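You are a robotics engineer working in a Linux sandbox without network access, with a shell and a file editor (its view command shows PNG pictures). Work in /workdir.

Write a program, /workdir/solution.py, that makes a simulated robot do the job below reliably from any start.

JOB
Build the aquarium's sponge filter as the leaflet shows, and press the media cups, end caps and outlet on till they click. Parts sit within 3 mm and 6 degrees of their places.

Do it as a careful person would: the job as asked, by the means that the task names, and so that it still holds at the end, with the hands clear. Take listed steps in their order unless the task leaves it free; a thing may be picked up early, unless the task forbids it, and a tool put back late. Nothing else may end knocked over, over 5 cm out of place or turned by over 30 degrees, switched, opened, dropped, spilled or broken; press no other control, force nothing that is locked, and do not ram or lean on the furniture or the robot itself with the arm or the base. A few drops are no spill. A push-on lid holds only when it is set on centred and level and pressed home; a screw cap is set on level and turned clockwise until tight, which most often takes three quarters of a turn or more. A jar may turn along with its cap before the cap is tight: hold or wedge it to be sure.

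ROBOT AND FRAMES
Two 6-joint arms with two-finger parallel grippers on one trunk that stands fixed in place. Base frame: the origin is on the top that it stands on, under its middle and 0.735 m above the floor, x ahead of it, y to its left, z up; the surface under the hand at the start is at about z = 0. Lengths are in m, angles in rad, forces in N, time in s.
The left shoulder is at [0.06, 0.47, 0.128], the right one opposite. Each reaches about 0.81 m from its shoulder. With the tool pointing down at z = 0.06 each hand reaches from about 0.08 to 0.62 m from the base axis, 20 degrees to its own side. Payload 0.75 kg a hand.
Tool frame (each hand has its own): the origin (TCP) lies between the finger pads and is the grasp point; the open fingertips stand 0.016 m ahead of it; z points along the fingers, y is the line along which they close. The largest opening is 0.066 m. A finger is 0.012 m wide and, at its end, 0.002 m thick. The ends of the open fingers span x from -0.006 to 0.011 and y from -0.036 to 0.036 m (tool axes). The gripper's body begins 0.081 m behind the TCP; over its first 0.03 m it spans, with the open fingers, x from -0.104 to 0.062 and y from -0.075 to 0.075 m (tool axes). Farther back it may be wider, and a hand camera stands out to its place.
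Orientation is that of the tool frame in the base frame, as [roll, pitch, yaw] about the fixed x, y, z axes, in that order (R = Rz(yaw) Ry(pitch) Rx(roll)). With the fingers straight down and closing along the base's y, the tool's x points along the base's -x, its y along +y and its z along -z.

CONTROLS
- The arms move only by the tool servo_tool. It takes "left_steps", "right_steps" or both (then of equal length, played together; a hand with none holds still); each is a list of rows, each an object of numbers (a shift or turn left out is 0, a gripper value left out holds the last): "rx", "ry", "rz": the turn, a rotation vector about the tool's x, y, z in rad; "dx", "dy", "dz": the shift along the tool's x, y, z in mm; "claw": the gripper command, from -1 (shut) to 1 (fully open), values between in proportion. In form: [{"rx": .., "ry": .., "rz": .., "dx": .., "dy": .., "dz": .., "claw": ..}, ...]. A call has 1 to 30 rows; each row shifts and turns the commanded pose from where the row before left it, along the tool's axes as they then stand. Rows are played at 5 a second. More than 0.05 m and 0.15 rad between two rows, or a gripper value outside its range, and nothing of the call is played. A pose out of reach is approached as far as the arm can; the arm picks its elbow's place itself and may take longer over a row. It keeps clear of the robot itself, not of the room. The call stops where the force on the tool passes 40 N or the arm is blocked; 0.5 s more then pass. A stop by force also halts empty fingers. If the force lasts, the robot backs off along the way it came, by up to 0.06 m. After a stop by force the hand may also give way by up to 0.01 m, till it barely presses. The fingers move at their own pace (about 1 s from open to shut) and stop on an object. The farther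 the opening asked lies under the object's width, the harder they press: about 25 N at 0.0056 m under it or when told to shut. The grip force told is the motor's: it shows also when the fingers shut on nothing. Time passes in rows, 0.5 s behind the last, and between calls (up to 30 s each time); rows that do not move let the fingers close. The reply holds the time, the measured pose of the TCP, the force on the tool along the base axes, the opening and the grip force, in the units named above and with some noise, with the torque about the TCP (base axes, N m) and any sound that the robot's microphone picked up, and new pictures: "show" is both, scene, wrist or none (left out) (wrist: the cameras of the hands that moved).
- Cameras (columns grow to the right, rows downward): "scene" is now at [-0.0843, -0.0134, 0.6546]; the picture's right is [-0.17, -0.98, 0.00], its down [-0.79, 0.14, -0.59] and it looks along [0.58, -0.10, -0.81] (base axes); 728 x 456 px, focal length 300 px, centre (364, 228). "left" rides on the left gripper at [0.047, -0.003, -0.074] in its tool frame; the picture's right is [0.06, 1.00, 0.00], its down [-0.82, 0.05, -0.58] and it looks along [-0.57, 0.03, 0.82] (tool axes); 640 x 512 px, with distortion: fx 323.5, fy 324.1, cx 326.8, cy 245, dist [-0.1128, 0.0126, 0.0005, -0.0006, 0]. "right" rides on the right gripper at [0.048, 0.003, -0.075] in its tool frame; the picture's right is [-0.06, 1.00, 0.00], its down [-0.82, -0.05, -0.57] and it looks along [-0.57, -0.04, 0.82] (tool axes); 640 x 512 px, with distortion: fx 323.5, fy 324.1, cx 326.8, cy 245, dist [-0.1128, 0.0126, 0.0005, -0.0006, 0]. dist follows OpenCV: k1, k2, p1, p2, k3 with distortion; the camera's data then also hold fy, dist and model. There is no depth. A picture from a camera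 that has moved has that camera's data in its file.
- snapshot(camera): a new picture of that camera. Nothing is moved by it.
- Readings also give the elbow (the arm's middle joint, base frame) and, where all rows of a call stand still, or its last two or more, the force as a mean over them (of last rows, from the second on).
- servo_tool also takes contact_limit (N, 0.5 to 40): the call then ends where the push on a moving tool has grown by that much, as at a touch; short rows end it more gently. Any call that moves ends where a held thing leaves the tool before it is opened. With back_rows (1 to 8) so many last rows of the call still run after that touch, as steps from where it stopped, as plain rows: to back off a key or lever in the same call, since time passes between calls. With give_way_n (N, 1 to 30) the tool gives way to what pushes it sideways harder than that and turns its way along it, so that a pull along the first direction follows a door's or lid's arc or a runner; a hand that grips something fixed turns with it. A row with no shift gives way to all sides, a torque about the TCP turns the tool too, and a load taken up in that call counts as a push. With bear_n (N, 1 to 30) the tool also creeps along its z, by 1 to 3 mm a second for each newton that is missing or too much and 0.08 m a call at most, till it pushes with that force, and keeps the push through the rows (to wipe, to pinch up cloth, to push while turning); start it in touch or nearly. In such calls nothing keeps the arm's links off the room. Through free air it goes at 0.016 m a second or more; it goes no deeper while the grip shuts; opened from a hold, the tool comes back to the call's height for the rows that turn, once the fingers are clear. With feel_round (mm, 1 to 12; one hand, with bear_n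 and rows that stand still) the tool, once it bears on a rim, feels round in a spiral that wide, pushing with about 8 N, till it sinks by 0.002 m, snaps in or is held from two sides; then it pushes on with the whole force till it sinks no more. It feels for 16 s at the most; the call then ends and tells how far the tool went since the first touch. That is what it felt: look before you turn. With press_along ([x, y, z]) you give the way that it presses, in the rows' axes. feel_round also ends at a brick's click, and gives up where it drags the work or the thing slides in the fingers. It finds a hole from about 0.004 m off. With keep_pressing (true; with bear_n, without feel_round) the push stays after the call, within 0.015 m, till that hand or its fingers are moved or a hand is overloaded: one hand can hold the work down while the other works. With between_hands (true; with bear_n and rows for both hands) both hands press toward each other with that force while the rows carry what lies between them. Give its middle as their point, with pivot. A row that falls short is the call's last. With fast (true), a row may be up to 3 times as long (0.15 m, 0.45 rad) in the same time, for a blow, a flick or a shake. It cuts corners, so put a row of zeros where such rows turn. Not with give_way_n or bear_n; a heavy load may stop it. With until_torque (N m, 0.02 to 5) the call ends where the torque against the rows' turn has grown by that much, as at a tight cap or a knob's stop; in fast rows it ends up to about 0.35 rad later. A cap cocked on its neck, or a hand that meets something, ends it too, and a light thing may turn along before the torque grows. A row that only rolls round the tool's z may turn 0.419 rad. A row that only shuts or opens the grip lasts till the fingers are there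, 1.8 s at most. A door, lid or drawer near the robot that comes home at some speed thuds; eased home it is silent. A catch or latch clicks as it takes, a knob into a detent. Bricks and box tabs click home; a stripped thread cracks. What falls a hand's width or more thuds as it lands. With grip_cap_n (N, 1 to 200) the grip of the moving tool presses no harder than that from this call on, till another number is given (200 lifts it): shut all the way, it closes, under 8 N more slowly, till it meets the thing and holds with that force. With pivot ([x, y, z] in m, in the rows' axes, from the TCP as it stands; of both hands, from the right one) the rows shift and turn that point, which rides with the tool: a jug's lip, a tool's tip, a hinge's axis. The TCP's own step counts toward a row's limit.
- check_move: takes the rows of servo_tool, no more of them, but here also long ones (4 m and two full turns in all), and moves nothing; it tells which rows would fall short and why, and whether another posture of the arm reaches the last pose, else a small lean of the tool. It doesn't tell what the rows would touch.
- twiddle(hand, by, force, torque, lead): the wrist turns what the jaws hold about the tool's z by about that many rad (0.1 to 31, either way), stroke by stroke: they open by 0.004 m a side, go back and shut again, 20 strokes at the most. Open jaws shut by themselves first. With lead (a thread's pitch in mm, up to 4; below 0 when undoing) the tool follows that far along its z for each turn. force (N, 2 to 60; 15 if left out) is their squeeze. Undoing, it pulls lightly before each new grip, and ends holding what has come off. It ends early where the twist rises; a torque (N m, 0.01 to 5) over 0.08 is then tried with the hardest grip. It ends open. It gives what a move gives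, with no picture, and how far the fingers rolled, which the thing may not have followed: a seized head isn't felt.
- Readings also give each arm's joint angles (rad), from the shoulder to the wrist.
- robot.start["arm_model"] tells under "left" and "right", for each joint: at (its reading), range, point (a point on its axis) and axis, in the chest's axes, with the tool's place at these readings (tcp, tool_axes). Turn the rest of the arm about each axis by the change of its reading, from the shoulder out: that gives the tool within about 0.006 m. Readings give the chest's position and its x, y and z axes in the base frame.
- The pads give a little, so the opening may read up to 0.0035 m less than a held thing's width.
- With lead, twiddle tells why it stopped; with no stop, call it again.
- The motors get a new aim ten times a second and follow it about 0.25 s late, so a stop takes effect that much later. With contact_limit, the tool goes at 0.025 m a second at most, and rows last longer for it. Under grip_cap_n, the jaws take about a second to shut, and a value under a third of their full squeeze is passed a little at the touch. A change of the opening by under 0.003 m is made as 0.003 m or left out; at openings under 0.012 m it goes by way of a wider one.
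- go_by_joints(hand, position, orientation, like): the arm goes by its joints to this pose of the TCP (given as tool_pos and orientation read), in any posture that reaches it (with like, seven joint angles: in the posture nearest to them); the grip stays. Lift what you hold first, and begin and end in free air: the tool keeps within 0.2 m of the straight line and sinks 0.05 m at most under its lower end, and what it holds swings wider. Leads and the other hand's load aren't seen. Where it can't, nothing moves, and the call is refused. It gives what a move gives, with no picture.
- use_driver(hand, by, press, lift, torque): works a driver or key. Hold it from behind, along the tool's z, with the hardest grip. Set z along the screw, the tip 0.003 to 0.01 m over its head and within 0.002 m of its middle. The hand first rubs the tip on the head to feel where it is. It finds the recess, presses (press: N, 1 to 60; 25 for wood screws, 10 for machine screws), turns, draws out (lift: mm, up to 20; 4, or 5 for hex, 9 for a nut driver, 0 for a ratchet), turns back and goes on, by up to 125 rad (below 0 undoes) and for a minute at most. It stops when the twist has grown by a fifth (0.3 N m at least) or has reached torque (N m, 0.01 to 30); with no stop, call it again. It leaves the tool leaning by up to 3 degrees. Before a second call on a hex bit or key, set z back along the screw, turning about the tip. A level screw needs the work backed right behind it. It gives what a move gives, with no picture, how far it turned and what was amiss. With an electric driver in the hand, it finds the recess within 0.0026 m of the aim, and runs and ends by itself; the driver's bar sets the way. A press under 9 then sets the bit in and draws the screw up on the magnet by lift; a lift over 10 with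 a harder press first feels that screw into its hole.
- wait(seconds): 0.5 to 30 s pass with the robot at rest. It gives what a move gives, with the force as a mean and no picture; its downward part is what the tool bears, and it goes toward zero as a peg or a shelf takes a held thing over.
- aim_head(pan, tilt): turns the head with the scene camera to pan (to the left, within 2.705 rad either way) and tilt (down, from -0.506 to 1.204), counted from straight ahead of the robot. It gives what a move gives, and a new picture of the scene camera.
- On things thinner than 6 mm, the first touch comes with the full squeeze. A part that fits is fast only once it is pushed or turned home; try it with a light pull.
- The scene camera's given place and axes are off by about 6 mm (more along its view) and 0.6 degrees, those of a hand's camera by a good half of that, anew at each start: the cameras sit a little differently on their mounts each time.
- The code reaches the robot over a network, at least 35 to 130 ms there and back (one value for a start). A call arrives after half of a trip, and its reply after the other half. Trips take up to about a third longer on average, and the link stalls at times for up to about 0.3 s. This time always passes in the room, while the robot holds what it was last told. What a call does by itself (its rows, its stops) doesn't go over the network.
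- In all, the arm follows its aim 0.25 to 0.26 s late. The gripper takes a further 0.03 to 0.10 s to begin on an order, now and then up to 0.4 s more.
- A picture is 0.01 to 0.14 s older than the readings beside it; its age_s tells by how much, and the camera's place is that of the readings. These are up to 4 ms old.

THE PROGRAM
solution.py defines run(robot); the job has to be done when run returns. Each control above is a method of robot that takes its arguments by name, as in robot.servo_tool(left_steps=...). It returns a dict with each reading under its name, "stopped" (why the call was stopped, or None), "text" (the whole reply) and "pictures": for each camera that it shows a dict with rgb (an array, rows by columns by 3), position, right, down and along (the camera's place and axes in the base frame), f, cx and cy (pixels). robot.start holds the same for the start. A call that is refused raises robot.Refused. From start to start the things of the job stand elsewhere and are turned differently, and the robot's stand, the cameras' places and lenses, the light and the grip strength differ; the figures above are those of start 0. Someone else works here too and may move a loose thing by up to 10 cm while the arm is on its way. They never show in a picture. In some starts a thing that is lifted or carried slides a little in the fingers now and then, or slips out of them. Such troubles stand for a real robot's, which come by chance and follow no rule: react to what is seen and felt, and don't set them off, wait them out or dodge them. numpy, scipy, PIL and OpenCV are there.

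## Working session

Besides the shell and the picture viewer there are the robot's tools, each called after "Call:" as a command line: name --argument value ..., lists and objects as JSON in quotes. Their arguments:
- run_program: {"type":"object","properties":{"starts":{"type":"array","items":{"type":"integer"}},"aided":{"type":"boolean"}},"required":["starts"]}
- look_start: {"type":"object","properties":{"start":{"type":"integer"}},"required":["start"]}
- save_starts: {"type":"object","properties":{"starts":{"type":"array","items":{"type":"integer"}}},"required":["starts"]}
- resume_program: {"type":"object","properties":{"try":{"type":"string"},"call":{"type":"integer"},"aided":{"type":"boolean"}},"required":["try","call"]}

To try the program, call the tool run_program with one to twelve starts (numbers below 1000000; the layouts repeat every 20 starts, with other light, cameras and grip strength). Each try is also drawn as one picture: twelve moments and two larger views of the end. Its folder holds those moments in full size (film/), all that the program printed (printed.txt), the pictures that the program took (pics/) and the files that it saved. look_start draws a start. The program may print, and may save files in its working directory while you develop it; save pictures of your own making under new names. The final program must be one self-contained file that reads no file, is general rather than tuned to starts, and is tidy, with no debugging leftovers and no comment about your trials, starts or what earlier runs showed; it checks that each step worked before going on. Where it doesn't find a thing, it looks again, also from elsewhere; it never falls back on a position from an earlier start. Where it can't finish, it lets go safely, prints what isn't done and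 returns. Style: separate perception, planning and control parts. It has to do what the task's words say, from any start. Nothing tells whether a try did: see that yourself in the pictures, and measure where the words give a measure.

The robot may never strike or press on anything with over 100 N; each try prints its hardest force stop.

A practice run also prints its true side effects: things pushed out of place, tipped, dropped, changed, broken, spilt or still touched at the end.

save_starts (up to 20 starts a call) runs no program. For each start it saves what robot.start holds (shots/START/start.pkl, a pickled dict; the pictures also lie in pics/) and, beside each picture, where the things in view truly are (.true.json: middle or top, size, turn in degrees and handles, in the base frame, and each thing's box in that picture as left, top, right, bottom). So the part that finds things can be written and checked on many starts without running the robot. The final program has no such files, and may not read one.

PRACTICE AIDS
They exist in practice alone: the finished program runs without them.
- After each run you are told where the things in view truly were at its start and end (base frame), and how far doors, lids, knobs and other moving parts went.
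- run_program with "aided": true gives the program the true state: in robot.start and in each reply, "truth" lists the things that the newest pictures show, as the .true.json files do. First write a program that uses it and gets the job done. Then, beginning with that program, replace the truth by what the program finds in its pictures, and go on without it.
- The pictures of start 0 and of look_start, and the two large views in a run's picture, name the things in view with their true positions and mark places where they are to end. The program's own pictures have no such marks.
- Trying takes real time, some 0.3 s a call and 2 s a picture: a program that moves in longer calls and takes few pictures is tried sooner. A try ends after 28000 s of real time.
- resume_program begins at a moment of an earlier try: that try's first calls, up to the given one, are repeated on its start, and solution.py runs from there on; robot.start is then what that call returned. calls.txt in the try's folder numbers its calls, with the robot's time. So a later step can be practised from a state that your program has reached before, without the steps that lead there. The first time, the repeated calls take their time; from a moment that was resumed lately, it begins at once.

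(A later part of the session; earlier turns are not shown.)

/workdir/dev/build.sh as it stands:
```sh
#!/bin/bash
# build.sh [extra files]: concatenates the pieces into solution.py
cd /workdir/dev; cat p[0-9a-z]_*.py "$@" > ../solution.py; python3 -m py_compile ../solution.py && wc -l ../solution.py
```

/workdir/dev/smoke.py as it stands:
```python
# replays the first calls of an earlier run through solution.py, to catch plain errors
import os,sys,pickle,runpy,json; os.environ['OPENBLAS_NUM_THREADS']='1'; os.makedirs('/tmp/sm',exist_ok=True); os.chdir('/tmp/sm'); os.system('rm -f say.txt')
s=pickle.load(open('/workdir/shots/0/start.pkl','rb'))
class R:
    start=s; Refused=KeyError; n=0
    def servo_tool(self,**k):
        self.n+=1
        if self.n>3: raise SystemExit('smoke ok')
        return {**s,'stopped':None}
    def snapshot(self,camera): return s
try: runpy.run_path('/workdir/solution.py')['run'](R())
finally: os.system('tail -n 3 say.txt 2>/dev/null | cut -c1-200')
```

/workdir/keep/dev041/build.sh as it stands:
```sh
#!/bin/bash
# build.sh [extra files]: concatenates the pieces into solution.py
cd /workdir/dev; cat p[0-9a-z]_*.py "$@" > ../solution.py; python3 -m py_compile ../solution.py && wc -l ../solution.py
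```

```bash
cd /workdir/dev; cat lg.sh; python3 /tmp/bias.py 044; grep -n "again\|trouble\|not stayed\|left the tool" ../runs/044_start235/printed.txt ../runs/044_start242/printed.txt | cut -c1-220 | head -20
```

```text
#!/bin/bash
# lg.sh run [from to]: the log, shortened
f=$(ls -d /workdir/runs/$1* | tail -1)/say.txt
awk -v a=${2:-0} -v b=${3:-99999} '/^\[[0-9]+\]/{n=substr($1,2)+0} n>=a&&n<=b' $f | grep -v '\] *found' | grep -v 'see [a-z]* $' | cut -c1-${W:-190}
('cap', '2') 47 mean [ 0.3   0.07 -0.09  0.07] sd [1.   0.7  0.6  0.46] foot p50/p90/max [1.1  1.89 2.43] host [0.58 1.14 1.93]
('cup', '2') 47 mean [-0.04  0.05 -0.04  0.05] sd [0.71 0.6  0.71 0.6 ] foot p50/p90/max [0.73 1.57 1.88] host [0.73 1.57 1.88]
('outl', '2') 22 mean [ 0.46 -0.12  0.67 -0.35] sd [0.73 0.44 0.41 0.38] foot p50/p90/max [0.81 1.67 1.71] host [0.84 1.32 1.64]
('spon', '2') 79 mean [ 0.77 -0.06  0.17 -0.12] sd [0.89 0.9  0.46 0.81] foot p50/p90/max [1.34 2.08 3.42] host [0.76 1.42 2.14]
('stra', '2') 52 mean [ 0.78 -0.21  0.49 -0.25] sd [0.94 0.92 0.84 0.9 ] foot p50/p90/max [1.3  2.22 3.4 ] host [1.02 1.99 3.71]
('tube', '2') 24 mean [0.39 0.01 0.39 0.01] sd [0.62 0.47 0.62 0.47] foot p50/p90/max [0.72 1.22 1.92] host [0.72 1.22 1.92]
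232 [224] w 42.6 sights 3 [ 1.8 -0.4 73.2] true [0. 0. 0.] -> 53.6 113.0
232 [260] w 48.6 sights 3 [ 0.6  0.6 72.6] true [ 0. -1.  0.] -> 53.6 113.0
233 [215] w 46.2 sights 3 [-2.1 -1.1 74.3] true [-1. -1.  1.] -> 53.2 113.0
233 [254] w 46.9 sights 4 [-1.   0.2 73. ] true [0. 0. 1.] -> 53.9 113.0
234 [230] w 45.9 sights 3 [-2.2 -0.6 74.2] true [-1.  1.  2.] -> 53.1 113.0
234 [263] w 44.6 sights 3 [-1.5  0.  73.1] true [-1. -1.  1.] -> 53.5 113.0
235 [210] w 40.8 sights 3 [-1.8 -0.2 72.8] true [0. 2. 0.] -> 52.8 113.0
235 [246] w 45.0 sights 3 [-2.2 -1.8 74.4] true [-1. -3.  1.] -> 53.1 175.0
235 [283] w 51.6 sights 3 [-1.  -1.2 71.7] true [1. 0. 0.] -> 52.8 113.0
236 [229] w 43.7 sights 5 [-2.6 -0.3 72.2] true [-1.  0. -1.] -> 53.6 113.0
236 [262] w 45.3 sights 3 [-0.9  1.  71.2] true [ 1.  0. -2.] -> 53.3 113.0
237 [229] w 47.5 sights 3 [-0.1 -0.9 76. ] true [0. 0. 3.] -> 53.6 113.0
237 [260] w 44.4 sights 3 [-0.6  1.1 72.1] true [ 0.  0. -1.] -> 53.4 113.0
238 [227] w 43.2 sights 3 [ 1.2 -1.3 74.8] true [1. 0. 2.] -> 53.2 113.0
238 [264] w 45.4 sights 4 [ 0.1 -1.5 72.8] true [ 0. -2.  0.] -> 53.2 113.0
239 [234] w 45.9 sights 3 [ 0.1 -0.4 75.4] true [ 1. -1.  3.] -> 53.0 113.0
239 [266] w 45.6 sights 3 [-0.5  1.4 72.8] true [0. 1. 0.] -> 53.4 113.0
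242 [253] w 45.1 sights 3 [-2.   0.2 72.6] true [0. 0. 1.] -> 53.2 113.0
242 [293] w 43.4 sights 4 [-1.1  1.4 72.3] true [1. 1. 0.] -> 53.6 113.0
243 [202] w 44.3 sights 3 [ 0.  -0.3 73.2] true [0. 0. 0.] -> 53.3 113.0
243 [237] w 41.0 sights 4 [ 0.7  1.4 72.3] true [2. 1. 0.] -> 53.0 113.0
251 [207] w 47.5 sights 3 [-1.   0.3 73.7] true [0. 1. 2.] -> 53.5 113.0
251 [251] w 46.2 sights 5 [-1.8  0.1 71.8] true [-1. -2. -1.] -> 53.5 113.0
257 [223] w 46.4 sights 3 [-0.2  0.2 71.4] true [ 0.  1. -2.] -> 53.2 113.0
257 [258] w 47.6 sights 3 [-1.2  0.8 71.8] true [ 0.  0. -1.] -> 53.6 113.0
../runs/044_start235/printed.txt:1:the sponge has not stayed on
```

```bash
cd /workdir/dev; cat ../runs/044_start242/printed.txt | head; ./lg.sh 044_start235 236 262; grep -n "left the tool" ../runs/044_start242/say.txt | cut -c1-200
```

```text
the right arm stopped in row 6 (right hand): the held thing left the t
[237]   see right spon:0.77/132/2.8 spon:0.84/348/0.9 tube:0.95/93/4.8 !cup:0.47/10/1.9 stra:0.91/32/0.7
[238]   see left spon:0.85/190/1.3 tube:0.63/143/2.6 stra:0.80/135/1.3 cup:0.97/27/0.7
[238]    sight 2 [-8.5  1.9 92.  -0.4 -0.9  0. ] sd [0.4 0.4 0.4 0.2 0.2 0.3] sponge [337, 96, 113] t0; sponge [330, -32, 204] t0; foot [337, 32, 26] t0
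[238]    BIAS spon right 2 1.2 -1.5 0.1 -2.0
[239]      glide  [-5.8  0.5 83.5 -0.1 -0.1  0. ] F [-0.9, 0.7, 3.2] w 0.045 1.8
[240]      glide  [-1.5 -0.6 80.9  0.2  0.   0. ] F [-5.0, -8.5, -2.1] w 0.045 2.4
[241]   see right spon:0.82/348/0.5 spon:0.94/168/1.7 tube:0.86/122/4.2 cup:0.52/12/2.1 stra:0.93/38/0.8
[242]   see left spon:0.80/224/3.7 tube:0.68/142/1.7 stra:0.78/107/1.4 cup:0.96/28/0.4
[242]    sight 2 [-1.8 -2.  81.4  0.4  0.8  0. ] sd [0.3 0.4 0.3 0.2 0.2 0.3] sponge [337, 96, 113] t0; sponge [336, -35, 193] t1; foot [337, 32, 26] t0
[242]    BIAS spon right 2 1.4 -0.8 0.1 -1.5
[243]      glide  [-1.4 -0.8 76.2  0.1  0.3  0. ] F [6.7, 13.4, 3.1] w 0.045 1.7
[244]      glide  [-0.7 -0.1 74.1 -0.  -0.   0. ] F [5.1, 10.0, 3.8] w 0.045 2.2
[245]   see right spon:0.83/345/0.8 spon:0.93/174/1.2 tube:0.86/133/3.9 cup:0.56/14/1.9 stra:0.85/36/1.1
[246]   see left spon:0.82/217/3.0 tube:0.64/145/1.0 stra:0.81/90/1.1 cup:1.00/27/0.3
[246]    sight 2 [-0.9 -1.1 74.4 -0.1  0.3  0. ] sd [0.3 0.3 0.3 0.2 0.2 0.2] sponge [337, 96, 113] t0; sponge [336, -35, 185] t1; foot [337, 32, 26] t0
[246]    BIAS spon right 2 0.9 -1.3 -0.4 -2.1
[246]    slide 45.0 [-2.2 -1.8 74.4 -0.1  0.3  0. ] strainer [338, 96, 111] t0; sponge [337, 96, 113] t0; strainer [337, -32, 111] t0; sponge [336, -35, 185] t1
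[247]    slid 53.1 0.0 sponge [337, 96, 113] t0; sponge [331, -37, 175] t16
[248]      lean 0 [-0.7  0.2 74.7 -0.2  0.1  0. ] F [2.8, 8.0, 2.3] w 0.0531 0.1
[251]   see right !spon:0.29/144/1.9 stra:0.95/28/4.8 !stra:0.00/19/0.0
[251]    refute right sponge False 1127 misfit 0.28 share 0.71 [340. -30. 112.] sponge [337, 96, 113] t0; sponge [331, -37, 175] t16
[252]   see left !tube:0.29/168/4.2 !stra:0.02/37/0.7 !spon:0.09/107/2.4
[252]    refute left sponge True 1969 misfit 0.82 share -0.29 [340. -30. 112.] sponge [337, 96, 113] t0; sponge [331, -37, 175] t16
[252]    new spon [334. -36. 177.] t15 0.78/0.56 leaning sponge [337, 96, 113] t0; sponge [331, -37, 175] t16
[252] TROUBLE the sponge has not stayed on
[252] ROUND open 4 t 604.8 cpu 156 worst h,t [8.7 3. ]
[256]   see scene tube:0.93/60/4.8
[258] TAKE spon right cost 0.4 slants 26 10 w 51  [333. -37. 176.] t16 sponge [337, 96, 113] t0; sponge [331, -37, 175] t16
75:[76]    << servo_tool stopped in row 6 (right hand): the held thing left the tool; the commanded pose is now the measured one []
76:[76] TROUBLE the right arm stopped in row 6 (right hand): the held thing left the tool; the commanded pose is now the measured one
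```

```bash
cd /workdir/dev; cat p9_control.py
```

```text
# ======================================================================
# Control, part 1: moving a soft arm exactly.
# ======================================================================

def claw_for(width):
    return float(np.clip(2 * width / WIDEST - 1, -1, 1))


class Arm:
    """Drives one arm.  Its joints trail their aims by friction and load; both are made up for."""

    FRICTION = np.array([0.11, 0.72, 0.42, 0.1, 0.22, 0.12]) * DEG
    DROOP = np.array([0, -1.55, -0.55, 0, -0.1, 0]) * DEG
    STIFFNESS = np.array([60, 265, 227, 45, 45, 20])
    SOFT_GRIP, FIRM_GRIP = 1.5, 200
    MOST_ROWS = 30

    def __init__(self, robot, world, limb):
        self.robot, self.world, self.limb, self.chain = robot, world, limb, limb.chain
        self.aim, self.least_width = self._aims(limb.linkage.read, 0), 0.0

    def _aims(self, postures, leads):
        return postures + leads + self.DROOP * self.chain.weight(postures)

    def _lead(self):
        """By how much the joints' aims are ahead of them."""
        return self.aim - self._aims(self.limb.linkage.read, 0)

    def _send(self, rows, **options):
        """Plays rows and takes in the readings.  Returns why they were stopped, if they were."""
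        reply = self.robot.servo_tool(**{self.limb.side + "_steps": rows}, **options)
        self.world.read(reply)
        if reply["stopped"]:
            read = self.limb.linkage.read
            self.aim = read if "now the measured" in reply["stopped"] else self._aims(read, 0)
            if "left the tool" in reply["stopped"]:
                self.least_width = 0.0
        return reply["stopped"]

    def holds(self):
        """Whether the jaws are still held apart by what they gripped."""
        return self.limb.width > self.least_width > 0

    def _play(self, postures, leads, free, width=None):
        """Aims at each of the postures (as read) in turn, each with its lead on the joints."""
        aims, rows = np.vstack([self.aim, self._aims(postures, leads)]), []
        tools = self.chain.tool(aims)
        for before, after in zip(tools, tools[1:]):
            step = twist_between(np.eye(4), inverse(before) @ after)
            count = int(max(np.linalg.norm(step[:3]) / 0.045, np.linalg.norm(step[3:]) / 0.14)) + 1
            values = step / count / np.r_[[MM] * 3, [1] * 3]
            rows += [dict(zip(("dx", "dy", "dz", "rx", "ry", "rz"), map(float, values))) for _ in range(count)]
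        if width is not None:
            rows[0]["claw"] = claw_for(width)
        for first in range(0, len(rows), self.MOST_ROWS):
            if stopped := self._send(rows[first:first + self.MOST_ROWS]):
                raise Stuck("the %s arm %s" % (self.limb.side, stopped))
        self.aim = aims[-1]
        if free:
            lead = self._lead()
            self.aim = self.aim - 0.6 * (lead - np.clip(lead, -self.FRICTION, self.FRICTION))
        if self.least_width and not self.holds():
            raise Stuck("the %s hand has lost its part" % self.limb.side)

    def _postures(self, tools):
        return self.limb.linkage.solve(tools @ inverse(self.limb.tool.local))

    def _against_friction(self, trend):
        return self.FRICTION * np.tanh(trend / (0.12 * DEG))

    def follow(self, corners, step, free=True, width=None):
        """Goes through true postures at a step of the hand per row."""
        path = self.limb.linkage.as_read(resample(self.chain, corners, step, ease=True)[0])
        index = np.r_[:len(path), len(path) - 1]
        trend = path[np.minimum(index + 2, len(path) - 1)] - path[np.maximum(index - 2, 0)]
        self._play(path[index], self._against_friction(trend), free, width)

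    def glide(self, tool, step=10 * MM, **options):
        """Goes to a true pose of the tool along a straight line, or as far as the joints can follow that."""
        start = self.limb.tool.pose
        twist = twist_between(start, tool)
        count = max(np.linalg.norm(twist[:3]) / (10 * MM), np.linalg.norm(twist[3:]) / (5 * DEG))
        shares = np.linspace(0, 1, int(count) + 2)
        postures = self._postures(np.array([nudged(start, share * twist) for share in shares]))
        rooms, leaps = self.chain.room(postures), np.abs(np.diff(postures, axis=0)).max(1)
        sound = (rooms[1:] >= min(rooms[0], -6 * DEG)) & (leaps < 45 * DEG)
        if sound[0]:
            self.follow(postures[:1 + np.argmin(np.r_[sound, False])], step, **options)

    def settle(self, tool, point, within, tries=4, **options):
        """Corrects the tool's pose till a point that rides on it is close enough, sideways above all."""
        for _ in range(tries):
            miss = transform(tool, point) - transform(self.limb.tool.pose, point)
            if np.hypot(*miss[:2]) < within and abs(miss[2]) < 2.5 * within:
                return
            self.glide(tool, 5 * MM, **options)

    def lean(self, tool, point, force):
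        """Keeps the tool at a true pose, and bears straight down on a point that rides on it."""
        angles = self._postures(tool)
        slopes = lever(tool[:3, :3] @ point) @ self.chain.jacobian(angles)
        down = np.r_[-Z, 0, 0, 0]
        lead = force * slopes.T @ down / self.STIFFNESS
        if force > 0:
            lead += self._against_friction(np.linalg.solve(slopes, 3 * MM * down))
        posture = self.limb.linkage.as_read(angles)
        former = self.aim - self._aims(posture, 0)
        self._play(np.array([posture] * 5), np.array([(former + lead) / 2] + [lead] * 4), free=False)

    def relax(self):
        """Stops pressing on whatever the hand or its load touches."""
        self.lean(self.limb.tool.pose, PAD, 0)

    def open(self, width, idle_rows=0):
        self.least_width = 0.0
        self._send([{"claw": claw_for(width)}] + [{}] * idle_rows)

    def grip(self, width, soft):
        """Shuts the jaws on something this wide, a soft thing only lightly.  Tells whether it is there."""
        self._send([{"claw": -1.0}], grip_cap_n=self.SOFT_GRIP if soft else self.FIRM_GRIP)
        if soft:
            self._send([{}] * 6)
        self.least_width = width - (20 if soft else 5) * MM
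        return self.holds() and self.limb.width < width + 3 * MM
```

```bash
cd /workdir/dev; ./lg.sh 044_start242 58 84; ./lg.sh 044_start235 262 290 | grep -v "  see "
```

```text
[58]      lean 14 [-0.4  0.3  1.8 -0.1  0.1  0. ] F [2.5, -3.4, 19.3] w 0.0479 33.0
[59]    << servo_tool None ['heard: snap']
[59]      lean 18 [-0.3  0.4  1.  -0.1 -0.1  0. ] F [2.9, -4.2, 21.5] w 0.0479 32.9
[60]      lean 0 [-0.7 -0.   0.9 -0.1 -0.   0. ] F [0.2, -1.8, -2.5] w 0.0479 32.3
[63]   see left foot:0.80/223/4.6
[64]   see right !stra:0.25/99/7.4
[64] CHECK cup click True home True [-0.1  0.3  0.1 -1.3 -0.4  0. ] cup [339, 50, 56] t0; cup [278, -239, 32] t0; foot [339, -14, 26] t0
[64] ROUND open 9 t 171.8 cpu 66 worst h,t [0 0]
[67]   see scene stra:0.84/46/5.3
[69] TAKE cup right cost 0.2 slants 20 20 w 50  [ 280. -241.   32.] t0 cup [339, 50, 56] t0; cup [278, -239, 32] t0
[71]   see right !stra:0.37/147/5.2
[71]    refute right strainer False 827 misfit 0.53 share 0.17 [ 437. -125.   32.] strainer [484, 120, 52] t0; strainer [445, -123, 21] t95
[71]    new stra [ 449. -126.   20.] t94 0.69/0.89  strainer [484, 120, 52] t0; strainer [445, -123, 21] t95
[75]    grip 50 -> 0.0486 32.8
[76]    << servo_tool stopped in row 6 (right hand): the held thing left the tool; the commanded pose is now the measured one []
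[76] TROUBLE the right arm stopped in row 6 (right hand): the held thing left the tool; the commanded pose is now the measured one
[76] RECOVER cup [339, 50, 56] t0; cup [278, -239, 32] t0
[78] ROUND open 9 t 218.7 cpu 82 worst h,t [0 0]
[80]    new cup [ 279. -241.   32.] t0 0.55/1.00  cup [339, 50, 56] t0; cup [278, -239, 32] t0
[82] TAKE stra right cost 1.1 slants 15 15 w 15 relay [ 450. -127.   21.] t94 strainer [484, 120, 52] t0; strainer [445, -123, 21] t95
[267]    grip 51 -> 0.0516 3.4
[269]   in hand [-0.2 -0.3 -0.5  0.4 -0.3  0.3]
[275]    sight 2 [ 0.3 -0.6 91.4  0.2 -0.   0. ] sd [0.4 0.4 0.3 0.2 0.2 0.6] sponge [337, 96, 113] t0; sponge [340, -31, 204] t1; foot [337, 32, 26] t0
[275]    BIAS spon right 2 2.2 1.5 1.1 0.8
[276]      glide  [ 1.1  0.9 80.9 -0.2 -0.1  0. ] F [16.9, 20.0, 7.7] w 0.0516 4.0
[277]      glide  [-0.6 -0.5 81.1  0.1  0.1  0. ] F [10.2, 13.9, 3.7] w 0.0516 4.0
[279]    sight 2 [-0.2 -0.9 81.2 -0.   0.   0. ] sd [0.4 0.4 0.3 0.2 0.2 0.5] sponge [337, 96, 113] t0; sponge [338, -32, 194] t1; foot [337, 32, 26] t0
[279]    BIAS spon right 2 2.1 1.5 0.9 0.8
[280]      glide  [-0.5 -0.4 79.5 -0.  -0.   0. ] F [13.6, 17.8, 7.8] w 0.0516 3.4
[281]      glide  [-0.3 -0.  71.6 -0.2 -0.2  0. ] F [16.1, 21.0, 6.8] w 0.0516 3.7
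[283]    sight 2 [ 0.2 -0.5 71.7 -0.2 -0.2  0. ] sd [0.3 0.3 0.3 0.2 0.2 0.4] sponge [337, 96, 113] t0; sponge [338, -32, 184] t1; foot [337, 32, 26] t0
[283]    BIAS spon right 2 2.0 1.3 0.7 0.5
[283]    slide 51.6 [-1.  -1.2 71.7 -0.2 -0.2  0. ] strainer [338, 96, 111] t0; sponge [337, 96, 113] t0; strainer [337, -32, 111] t0; sponge [338, -32, 184] t1
[284]    slid 52.8 0.1 sponge [337, 96, 113] t0; sponge [336, -32, 113] t0
[285]      lean 0 [-0.9 -1.3 73.  -0.1 -0.1  0. ] F [-3.0, -3.4, -1.2] w 0.0528 0.0
[289] CHECK spon click False home True [-0.6  0.3  1.1 -1.1 -1.   0. ] sponge [337, 96, 113] t0; sponge [336, -32, 113] t0; foot [337, 32, 26] t0
[289] ROUND open 3 t 700.1 cpu 175 worst h,t [2.8 1.5]
```

```bash
cd /workdir/dev; ./build.sh; python3 lint.py; python3 smoke.py; wc -l ../solution.py; sed -n 1,140p ../solution.py
```

```text
2247 ../solution.py
once: ['__len__']
attrs never read: set()
2247 ../solution.py
"""Builds the twin sponge filter in the leaflet's order.

Perception fits models of the parts to the edges in the pictures, and keeps one joint
estimate of the parts, the cameras and the arms' errors.  Planning chooses the arm, the hold,
the viewpoints and a free way.  Control makes up for the soft joints, sets each part on,
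presses it home, and checks by sound and sight that it sits before it goes on.
"""

import copy
from collections import Counter, namedtuple
from dataclasses import dataclass
from functools import cache, partial
from itertools import islice, product

import cv2
import numpy as np
from scipy import ndimage
from scipy.linalg import block_diag
from scipy.spatial import ConvexHull
from scipy.spatial.transform import Rotation

MM = 1e-3
DEG = np.pi / 180
X, Y, Z = np.eye(3)


# ======================================================================
# Geometry.  Poses are 4 x 4 matrices; a twist is (shift, turn).
# ======================================================================

def unit(v):
    return v / np.maximum(np.linalg.norm(v, axis=-1, keepdims=True), 1e-12)


def skew(v):
    return np.array([[0, -v[2], v[1]], [v[2], 0, -v[0]], [-v[1], v[0], 0]])


def turn(vector):
    """Rotation matrix of a rotation vector."""
    return cv2.Rodrigues(np.asarray(vector, float))[0]


def turn_vector(rotation):
    return Rotation.from_matrix(rotation).as_rotvec()


def turn_between(a, b):
    """The shortest rotation that takes direction a to direction b."""
    axis = np.cross(a, b)
    return turn(unit(axis) * np.arctan2(np.linalg.norm(axis), a @ b))


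def pose(position=(0, 0, 0), rotation=np.eye(3)):
    result = np.eye(4)
    result[:3, :3], result[:3, 3] = rotation, position
    return result


def inverse(frame):
    return pose(-frame[:3, :3].T @ frame[:3, 3], frame[:3, :3].T)


def transform(frame, points):
    """Points (n x 3) carried by one frame, or by each of a stack of frames."""
    moved = np.asarray(points) @ np.swapaxes(frame[..., :3, :3], -1, -2)
    return moved + (frame[:3, 3] if frame.ndim == 2 else frame[..., None, :3, 3])


def shifted(frame, shift):
    result = frame.copy()
    result[..., :3, 3] += shift
    return result


def about(axis, angle):
    """A pose, or a stack of them, turned about a unit axis through the origin."""
    angle, cross = np.asarray(angle)[..., None, None], np.pad(skew(axis), (0, 1))
    return np.eye(4) + np.sin(angle) * cross + (1 - np.cos(angle)) * cross @ cross


def nudged(frame, twist):
    """The frame shifted, and turned about its own origin, in its parent's axes."""
    return pose(frame[:3, 3] + twist[:3], turn(twist[3:]) @ frame[:3, :3])


def twist_between(start, end):
    """The twist for which nudged(start, twist) is end."""
    return np.r_[end[:3, 3] - start[:3, 3], turn_vector(end[:3, :3] @ start[:3, :3].T)]


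def lever(offset):
    """Maps a twist about one point to the twist about a point this far from it."""
    result = np.eye(6)
    result[:3, 3:] = -skew(offset)
    return result


def both(rotation):
    """The rotation applied to both halves of a twist."""
    return np.kron(np.eye(2), rotation)


def spread(shift, angle):
    """Covariance of a twist from standard deviations in mm and degrees."""
    return np.diag(np.r_[np.ones(3) * shift * MM, np.ones(3) * angle * DEG] ** 2)


def tilt_of(frame):
    return np.arccos(np.clip(frame[2, 2], -1, 1))


def upright(frame):
    return tilt_of(frame) < 8 * DEG


# ======================================================================
# Models: every thing is a few convex solids of known size and colour.
# ======================================================================

# Paints as (brightness, greenness, blueness), counted from the board's: see shade().
LOOKS = {
    "room": (0.15, -0.15, 0.05), "unsure": (-0.6, -0.05, 0.1), "board": (0, 0, 0),
    "wood": (-0.05, -0.43, -0.25), "bore": (-0.9, -0.41, -0.2), "finger": (-1.25, -0.1, 0.05),
    "black": (-1.08, -0.06, 0.14), "slate": (-0.7, -0.06, 0.18), "media": (-0.25, -0.09, 0),
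    "green": (-0.6, 1.1, -0.32), "deep green": (-1.6, 1.0, -0.2), "clear green": (-0.18, 0.37, -0.16),
    "blue": (-0.52, 0.6, 0.7), "deep blue": (-1.35, 0.44, 0.69),
}
PAINTS, SHADES = list(LOOKS), np.array(list(LOOKS.values()), np.float32)
GROUND = [PAINTS.index("board"), PAINTS.index("wood")]
FAR = 30 * MM


class Solid:
    """A convex solid, with the planes of its faces and the edges between them."""

    def __init__(self, points, paint, top=None):
        points = np.asarray(points, float)
        hull = ConvexHull(points)
        planes, face = np.unique(hull.equations.round(6) + 0.0, axis=0, return_inverse=True)smoke ok
```

```bash
cd /workdir; cp solution.py keep/solution_045.py; rm -rf keep/dev045; mkdir keep/dev045; cp dev/p?_*.py dev/harness.py dev/chaos.py dev/build.sh keep/dev045/; md5sum solution.py; grep -n "truth\|open(\|pickle\|import os" solution.py | head
```

```text
94c32d865ce641a51bc4c25ed0b0e7ee  solution.py
1799:    def open(self, width, idle_rows=0):
1942:            arm.open(opening_for(carry.width))
1973:        arm.open(opening_for(move.carry.width))
2059:            arm.open(width + 2 * MM, idle_rows=5)
2194:            arm.open(opening_for(move.carry.width))
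2241:            self.attempt(lambda: self.arms[self.move.carry.limb].open(WIDEST))
```

Call:
run_program --starts '[300,301,302,303,304,305,306,307,308,309]'

```text
start 300: the program ran to its end; ended at 891 s after 379 calls; force stops 0; side effects: none; picture: runs/045_start300/film.png
truly, at the start (base frame, m): strainer middle [0.288, 0.119, 0.052], turned -114.0 degrees; filter sponge middle [0.346, 0.266, 0.039], turned -109.0 degrees; strainer middle [0.416, -0.15, 0.052], turned 152.0 degrees; filter sponge middle [0.386, -0.336, 0.039], turned 97.0 degrees; lift tube middle [0.469, 0.055, 0.089], turned -90.0 degrees; media cup middle [0.486, 0.121, 0.032], turned 167.0 degrees; end cap middle [0.44, 0.271, 0.018], turned 98.0 degrees; media cup middle [0.301, -0.163, 0.032], turned -56.0 degrees; end cap middle [0.293, -0.323, 0.018], turned -134.0 degrees; outlet middle [0.476, -0.123, 0.021], turned 94.0 degrees; weighted filter foot middle [0.34, -0.015, 0.026], turned -90.0 degrees; work board middle [0.362, -0.015, 0.012], turned -90.0 degrees; leaflet middle [0.643, -0.093, 0.133], turned -89.0 degrees
truly, at the end (base frame, m): filter sponge middle [0.338, 0.053, 0.113], turned 24.0 degrees; filter sponge middle [0.339, -0.076, 0.113], turned -27.0 degrees; lift tube middle [0.338, -0.012, 0.113], turned -113.0 degrees; media cup middle [0.339, -0.076, 0.056], turned 145.0 degrees; end cap middle [0.338, 0.052, 0.152], turned 163.0 degrees; media cup middle [0.337, 0.052, 0.056], turned -46.0 degrees; end cap middle [0.339, -0.076, 0.152], turned 121.0 degrees; outlet middle [0.332, -0.013, 0.199], turned -88.0 degrees; weighted filter foot middle [0.338, -0.012, 0.026], turned -89.0 degrees; work board middle [0.362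, -0.015, 0.012], turned -90.0 degrees

start 301: the program ran to its end; ended at 890 s after 381 calls; force stops 0; side effects: none; picture: runs/045_start301/film.png
truly, at the start (base frame, m): strainer middle [0.494, -0.144, 0.052], turned -117.0 degrees; filter sponge middle [0.422, 0.326, 0.039], turned -179.0 degrees; strainer middle [0.412, -0.146, 0.052], turned -29.0 degrees; filter sponge middle [0.341, -0.263, 0.039], turned -90.0 degrees; lift tube middle [0.469, 0.055, 0.089], turned -90.0 degrees; media cup middle [0.345, 0.153, 0.032], turned 41.0 degrees; end cap middle [0.372, 0.27, 0.018], turned -11.0 degrees; media cup middle [0.286, -0.163, 0.032], turned 108.0 degrees; end cap middle [0.437, -0.353, 0.018], turned 145.0 degrees; outlet middle [0.415, -0.1, 0.021], turned -3.0 degrees; weighted filter foot middle [0.339, -0.015, 0.026], turned -90.0 degrees; work board middle [0.362, -0.015, 0.012], turned -90.0 degrees; leaflet middle [0.658, 0.015, 0.133], turned -93.0 degrees
truly, at the end (base frame, m): filter sponge middle [0.339, 0.049, 0.113], turned -40.0 degrees; filter sponge middle [0.338, -0.079, 0.113], turned 117.0 degrees; lift tube middle [0.338, -0.016, 0.113], turned -106.0 degrees; media cup middle [0.339, 0.049, 0.056], turned 20.0 degrees; end cap middle [0.339, 0.049, 0.152], turned -139.0 degrees; media cup middle [0.338, -0.079, 0.056], turned 114.0 degrees; end cap middle [0.338, -0.079, 0.152], turned -123.0 degrees; outlet middle [0.332, -0.016, 0.199], turned -88.0 degrees; weighted filter foot middle [0.339, -0.015, 0.026], turned -90.0 degrees; work board middle [0.362, -0.015, 0.012], turned -90.0 degrees
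the right arm stopped in row 6 (right hand): the held thing left the tool; the commanded pose is now the measured one

start 302: the program ran to its end; ended at 922 s after 400 calls; force stops 0; side effects: none; picture: runs/045_start302/film.png
truly, at the start (base frame, m): strainer middle [0.484, 0.12, 0.052], turned -166.0 degrees; filter sponge middle [0.36, 0.354, 0.039], turned -90.0 degrees; strainer middle [0.419, -0.113, 0.035], turned -39.0 degrees; filter sponge middle [0.398, -0.252, 0.039], turned -109.0 degrees; lift tube middle [0.469, 0.055, 0.089], turned -90.0 degrees; media cup middle [0.486, 0.19, 0.032], turned 39.0 degrees; end cap middle [0.323, 0.28, 0.018], turned -18.0 degrees; media cup middle [0.278, -0.239, 0.032], turned -164.0 degrees; end cap middle [0.461, -0.328, 0.018], turned 75.0 degrees; outlet middle [0.414, -0.082, 0.021], turned 94.0 degrees; weighted filter foot middle [0.34, -0.015, 0.026], turned -90.0 degrees; work board middle [0.362, -0.015, 0.012], turned -90.0 degrees; leaflet middle [0.654, 0.049, 0.133], turned -89.0 degrees
truly, at the end (base frame, m): filter sponge middle [0.338, 0.05, 0.113], turned 47.0 degrees; filter sponge middle [0.339, -0.078, 0.113], turned 94.0 degrees; lift tube middle [0.339, -0.014, 0.113], turned -60.0 degrees; media cup middle [0.338, 0.05, 0.056], turned 24.0 degrees; end cap middle [0.339, 0.05, 0.152], turned 21.0 degrees; media cup middle [0.339, -0.078, 0.056], turned 154.0 degrees; end cap middle [0.339, -0.078, 0.152], turned -137.0 degrees; outlet middle [0.332, -0.015, 0.199], turned -88.0 degrees; weighted filter foot middle [0.339, -0.014, 0.026], turned -90.0 degrees; work board middle [0.362, -0.015, 0.012], turned -90.0 degrees

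start 303: the program ran to its end; ended at 831 s after 361 calls; force stops 0; side effects: none; picture: runs/045_start303/film.png
truly, at the start (base frame, m): strainer middle [0.416, 0.201, 0.052], turned 32.0 degrees; filter sponge middle [0.466, 0.369, 0.039], turned 167.0 degrees; strainer middle [0.454, -0.116, 0.052], turned -16.0 degrees; filter sponge middle [0.449, -0.242, 0.039], turned 113.0 degrees; lift tube middle [0.469, 0.155, 0.089], turned -90.0 degrees; media cup middle [0.484, 0.288, 0.032], turned -158.0 degrees; end cap middle [0.334, 0.361, 0.018], turned -105.0 degrees; media cup middle [0.28, -0.09, 0.032], turned -90.0 degrees; end cap middle [0.283, -0.215, 0.018], turned 91.0 degrees; outlet middle [0.48, -0.045, 0.021], turned -60.0 degrees; weighted filter foot middle [0.339, 0.085, 0.026], turned -90.0 degrees; work board middle [0.362, 0.085, 0.012], turned -90.0 degrees; leaflet middle [0.667, 0.064, 0.133], turned -90.0 degrees
truly, at the end (base frame, m): filter sponge middle [0.339, 0.148, 0.113], turned 124.0 degrees; filter sponge middle [0.338, 0.02, 0.113], turned 150.0 degrees; lift tube middle [0.338, 0.083, 0.113], turned -106.0 degrees; media cup middle [0.338, 0.02, 0.056], turned 17.0 degrees; end cap middle [0.339, 0.148, 0.152], turned -172.0 degrees; media cup middle [0.339, 0.148, 0.056], turned -74.0 degrees; end cap middle [0.338, 0.019, 0.152], turned -69.0 degrees; outlet middle [0.332, 0.083, 0.199], turned -88.0 degrees; weighted filter foot middle [0.338, 0.084, 0.026], turned -90.0 degrees; work board middle [0.362, 0.085, 0.012], turned -90.0 degrees

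start 304: the program ran to its end; ended at 932 s after 396 calls; force stops 0; side effects: none; picture: runs/045_start304/film.png
truly, at the start (base frame, m): strainer middle [0.341, 0.175, 0.052], turned 12.0 degrees; filter sponge middle [0.445, 0.255, 0.039], turned -70.0 degrees; strainer middle [0.288, -0.217, 0.052], turned -66.0 degrees; filter sponge middle [0.447, -0.363, 0.039], turned 39.0 degrees; lift tube middle [0.469, 0.055, 0.089], turned -90.0 degrees; media cup middle [0.487, 0.116, 0.032], turned 84.0 degrees; end cap middle [0.288, 0.325, 0.018], turned -165.0 degrees; media cup middle [0.49, -0.123, 0.032], turned 73.0 degrees; end cap middle [0.516, -0.195, 0.018], turned 166.0 degrees; outlet middle [0.415, -0.078, 0.021], turned 72.0 degrees; weighted filter foot middle [0.34, -0.015, 0.026], turned -90.0 degrees; work board middle [0.362, -0.015, 0.012], turned -90.0 degrees; leaflet middle [0.664, -0.026, 0.133], turned -90.0 degrees
truly, at the end (base frame, m): filter sponge middle [0.336, 0.053, 0.113], turned -83.0 degrees; filter sponge middle [0.336, -0.076, 0.113], turned 64.0 degrees; lift tube middle [0.336, -0.012, 0.113], turned -63.0 degrees; media cup middle [0.336, -0.076, 0.056], turned 61.0 degrees; end cap middle [0.336, 0.053, 0.152], turned -19.0 degrees; media cup middle [0.336, 0.052, 0.056], turned 95.0 degrees; end cap middle [0.336, -0.076, 0.152], turned -31.0 degrees; outlet middle [0.33, -0.012, 0.199], turned -88.0 degrees; weighted filter foot middle [0.336, -0.012, 0.026], turned -90.0 degrees; work board middle [0.362, -0.015, 0.012], turned -90.0 degrees
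the end cap is not where it was

start 305: the program ran to its end; ended at 907 s after 390 calls; force stops 0; side effects: none; picture: runs/045_start305/film.png
truly, at the start (base frame, m): strainer middle [0.454, 0.146, 0.052], turned 77.0 degrees; filter sponge middle [0.317, 0.34, 0.039], turned -34.0 degrees; strainer middle [0.486, -0.224, 0.052], turned 41.0 degrees; filter sponge middle [0.373, -0.368, 0.039], turned 110.0 degrees; lift tube middle [0.469, 0.055, 0.089], turned -90.0 degrees; media cup middle [0.312, 0.139, 0.032], turned -70.0 degrees; end cap middle [0.404, 0.277, 0.018], turned -108.0 degrees; media cup middle [0.484, -0.154, 0.032], turned 25.0 degrees; end cap middle [0.31, -0.248, 0.018], turned 51.0 degrees; outlet middle [0.43, -0.024, 0.021], turned 153.0 degrees; weighted filter foot middle [0.34, -0.015, 0.026], turned -90.0 degrees; work board middle [0.362, -0.015, 0.012], turned -90.0 degrees; leaflet middle [0.652, 0.047, 0.133], turned -93.0 degrees
truly, at the end (base frame, m): filter sponge middle [0.339, 0.049, 0.113], turned 119.0 degrees; filter sponge middle [0.337, -0.08, 0.113], turned -13.0 degrees; lift tube middle [0.338, -0.016, 0.113], turned -163.0 degrees; media cup middle [0.338, 0.048, 0.056], turned -61.0 degrees; end cap middle [0.338, 0.048, 0.152], turned -49.0 degrees; media cup middle [0.338, -0.08, 0.056], turned 145.0 degrees; end cap middle [0.337, -0.08, 0.152], turned -23.0 degrees; outlet middle [0.332, -0.017, 0.199], turned -88.0 degrees; weighted filter foot middle [0.338, -0.016, 0.026], turned -90.0 degrees; work board middle [0.362, -0.015, 0.012], turned -90.0 degrees

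start 306: the program ran to its end; ended at 840 s after 382 calls; force stops 0; side effects: none; picture: runs/045_start306/film.png
truly, at the start (base frame, m): strainer middle [0.505, 0.16, 0.052], turned 109.0 degrees; filter sponge middle [0.448, 0.25, 0.039], turned -56.0 degrees; strainer middle [0.417, -0.039, 0.052], turned 65.0 degrees; filter sponge middle [0.354, -0.294, 0.039], turned 29.0 degrees; lift tube middle [0.469, 0.055, 0.089], turned -90.0 degrees; media cup middle [0.279, 0.16, 0.032], turned -90.0 degrees; end cap middle [0.445, 0.325, 0.018], turned 104.0 degrees; media cup middle [0.313, -0.176, 0.032], turned 142.0 degrees; end cap middle [0.514, -0.097, 0.018], turned -18.0 degrees; outlet middle [0.503, -0.039, 0.021], turned -56.0 degrees; weighted filter foot middle [0.339, -0.015, 0.026], turned -90.0 degrees; work board middle [0.362, -0.015, 0.012], turned -90.0 degrees; leaflet middle [0.655, 0.018, 0.133], turned -89.0 degrees
truly, at the end (base frame, m): filter sponge middle [0.337, 0.049, 0.113], turned -87.0 degrees; filter sponge middle [0.338, -0.079, 0.113], turned -97.0 degrees; lift tube middle [0.338, -0.016, 0.113], turned -95.0 degrees; media cup middle [0.338, 0.049, 0.056], turned -69.0 degrees; end cap middle [0.337, 0.049, 0.152], turned -177.0 degrees; media cup middle [0.338, -0.079, 0.056], turned 140.0 degrees; end cap middle [0.338, -0.08, 0.152], turned 8.0 degrees; outlet middle [0.332, -0.016, 0.199], turned -88.0 degrees; weighted filter foot middle [0.338, -0.015, 0.026], turned -90.0 degrees; work board middle [0.362, -0.015, 0.012], turned -90.0 degrees

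start 307: the program ran to its end; ended at 905 s after 387 calls; force stops 0; side effects: none; picture: runs/045_start307/film.png
truly, at the start (base frame, m): strainer middle [0.473, -0.139, 0.052], turned 60.0 degrees; filter sponge middle [0.368, 0.27, 0.039], turned -109.0 degrees; strainer middle [0.35, -0.167, 0.052], turned -177.0 degrees; filter sponge middle [0.389, -0.359, 0.039], turned -15.0 degrees; lift tube middle [0.469, 0.055, 0.089], turned -90.0 degrees; media cup middle [0.33, 0.168, 0.032], turned -133.0 degrees; end cap middle [0.448, 0.28, 0.018], turned -19.0 degrees; media cup middle [0.28, -0.19, 0.032], turned -90.0 degrees; end cap middle [0.478, -0.28, 0.018], turned -137.0 degrees; outlet middle [0.454, -0.084, 0.021], turned -80.0 degrees; weighted filter foot middle [0.34, -0.015, 0.026], turned -90.0 degrees; work board middle [0.362, -0.015, 0.012], turned -90.0 degrees; leaflet middle [0.665, 0.011, 0.133], turned -90.0 degrees
truly, at the end (base frame, m): filter sponge middle [0.336, 0.048, 0.113], turned 35.0 degrees; filter sponge middle [0.336, -0.08, 0.113], turned -130.0 degrees; lift tube middle [0.336, -0.016, 0.113], turned -71.0 degrees; media cup middle [0.336, 0.048, 0.056], turned -138.0 degrees; end cap middle [0.336, 0.047, 0.152], turned 65.0 degrees; media cup middle [0.336, -0.08, 0.056], turned -112.0 degrees; end cap middle [0.335, -0.08, 0.152], turned 141.0 degrees; outlet middle [0.329, -0.016, 0.199], turned -89.0 degrees; weighted filter foot middle [0.336, -0.016, 0.026], turned -90.0 degrees; work board middle [0.362, -0.015, 0.012], turned -90.0 degrees

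start 308: the program ran to its end; ended at 894 s after 356 calls; force stops 0; side effects: none; picture: runs/045_start308/film.png
truly, at the start (base frame, m): strainer middle [0.306, 0.201, 0.052], turned -105.0 degrees; filter sponge middle [0.43, 0.285, 0.039], turned 177.0 degrees; strainer middle [0.495, -0.145, 0.052], turned -129.0 degrees; filter sponge middle [0.451, -0.276, 0.039], turned 24.0 degrees; lift tube middle [0.469, 0.055, 0.089], turned -90.0 degrees; media cup middle [0.464, 0.175, 0.032], turned 57.0 degrees; end cap middle [0.319, 0.312, 0.018], turned 49.0 degrees; media cup middle [0.352, -0.242, 0.032], turned 69.0 degrees; end cap middle [0.356, -0.371, 0.018], turned 113.0 degrees; outlet middle [0.438, -0.165, 0.021], turned 105.0 degrees; weighted filter foot middle [0.34, -0.015, 0.026], turned -90.0 degrees; work board middle [0.362, -0.015, 0.012], turned -90.0 degrees; leaflet middle [0.662, -0.003, 0.133], turned -89.0 degrees
truly, at the end (base frame, m): filter sponge middle [0.338, 0.047, 0.113], turned -22.0 degrees; filter sponge middle [0.338, -0.08, 0.113], turned 49.0 degrees; lift tube middle [0.338, -0.017, 0.113], turned -74.0 degrees; media cup middle [0.338, 0.047, 0.056], turned 41.0 degrees; end cap middle [0.338, -0.08, 0.152], turned 162.0 degrees; media cup middle [0.338, -0.081, 0.056], turned 85.0 degrees; end cap middle [0.337, 0.047, 0.152], turned 31.0 degrees; outlet middle [0.332, -0.017, 0.199], turned -89.0 degrees; weighted filter foot middle [0.338, -0.017, 0.026], turned -90.0 degrees; work board middle [0.362, -0.015, 0.012], turned -90.0 degrees

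start 309: the program ran to its end; ended at 930 s after 388 calls; force stops 0; side effects: none; picture: runs/045_start309/film.png
truly, at the start (base frame, m): strainer middle [0.512, 0.086, 0.052], turned -20.0 degrees; filter sponge middle [0.478, 0.248, 0.039], turned -173.0 degrees; strainer middle [0.311, 0.064, 0.02], turned 135.0 degrees; filter sponge middle [0.41, -0.365, 0.039], turned -54.0 degrees; lift tube middle [0.469, 0.005, 0.089], turned -90.0 degrees; media cup middle [0.298, 0.101, 0.032], turned 80.0 degrees; end cap middle [0.335, 0.192, 0.018], turned 93.0 degrees; media cup middle [0.473, -0.235, 0.032], turned -67.0 degrees; end cap middle [0.317, -0.301, 0.018], turned -91.0 degrees; outlet middle [0.425, -0.122, 0.021], turned 98.0 degrees; weighted filter foot middle [0.34, -0.065, 0.026], turned -90.0 degrees; work board middle [0.362, -0.065, 0.012], turned -90.0 degrees; leaflet middle [0.661, -0.078, 0.133], turned -89.0 degrees
truly, at the end (base frame, m): filter sponge middle [0.336, -0.001, 0.113], turned 160.0 degrees; filter sponge middle [0.337, -0.129, 0.113], turned 140.0 degrees; lift tube middle [0.337, -0.064, 0.113], turned -88.0 degrees; media cup middle [0.337, -0.001, 0.056], turned 66.0 degrees; end cap middle [0.338, -0.129, 0.152], turned 179.0 degrees; media cup middle [0.338, -0.129, 0.056], turned -38.0 degrees; end cap middle [0.337, -0.001, 0.152], turned 150.0 degrees; outlet middle [0.331, -0.065, 0.199], turned -87.0 degrees; weighted filter foot middle [0.337, -0.065, 0.026], turned -90.0 degrees; work board middle [0.362, -0.065, 0.012], turned -90.0 degrees
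```

View /workdir/runs/045_start309/film.png

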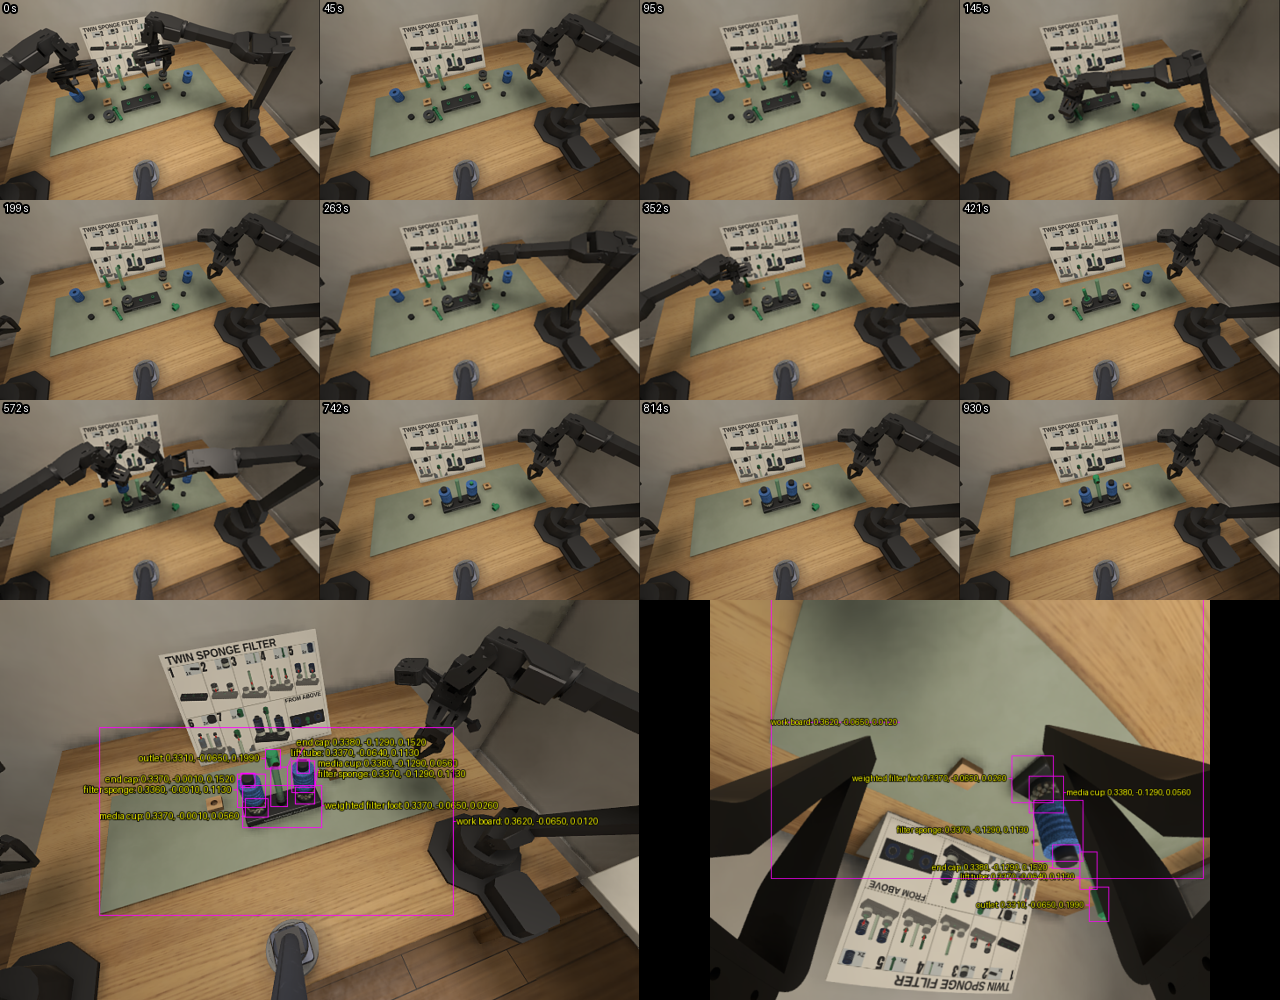

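```bash
cd /workdir
md5sum solution.py
```

```text
94c32d865ce641a51bc4c25ed0b0e7ee  solution.py
```

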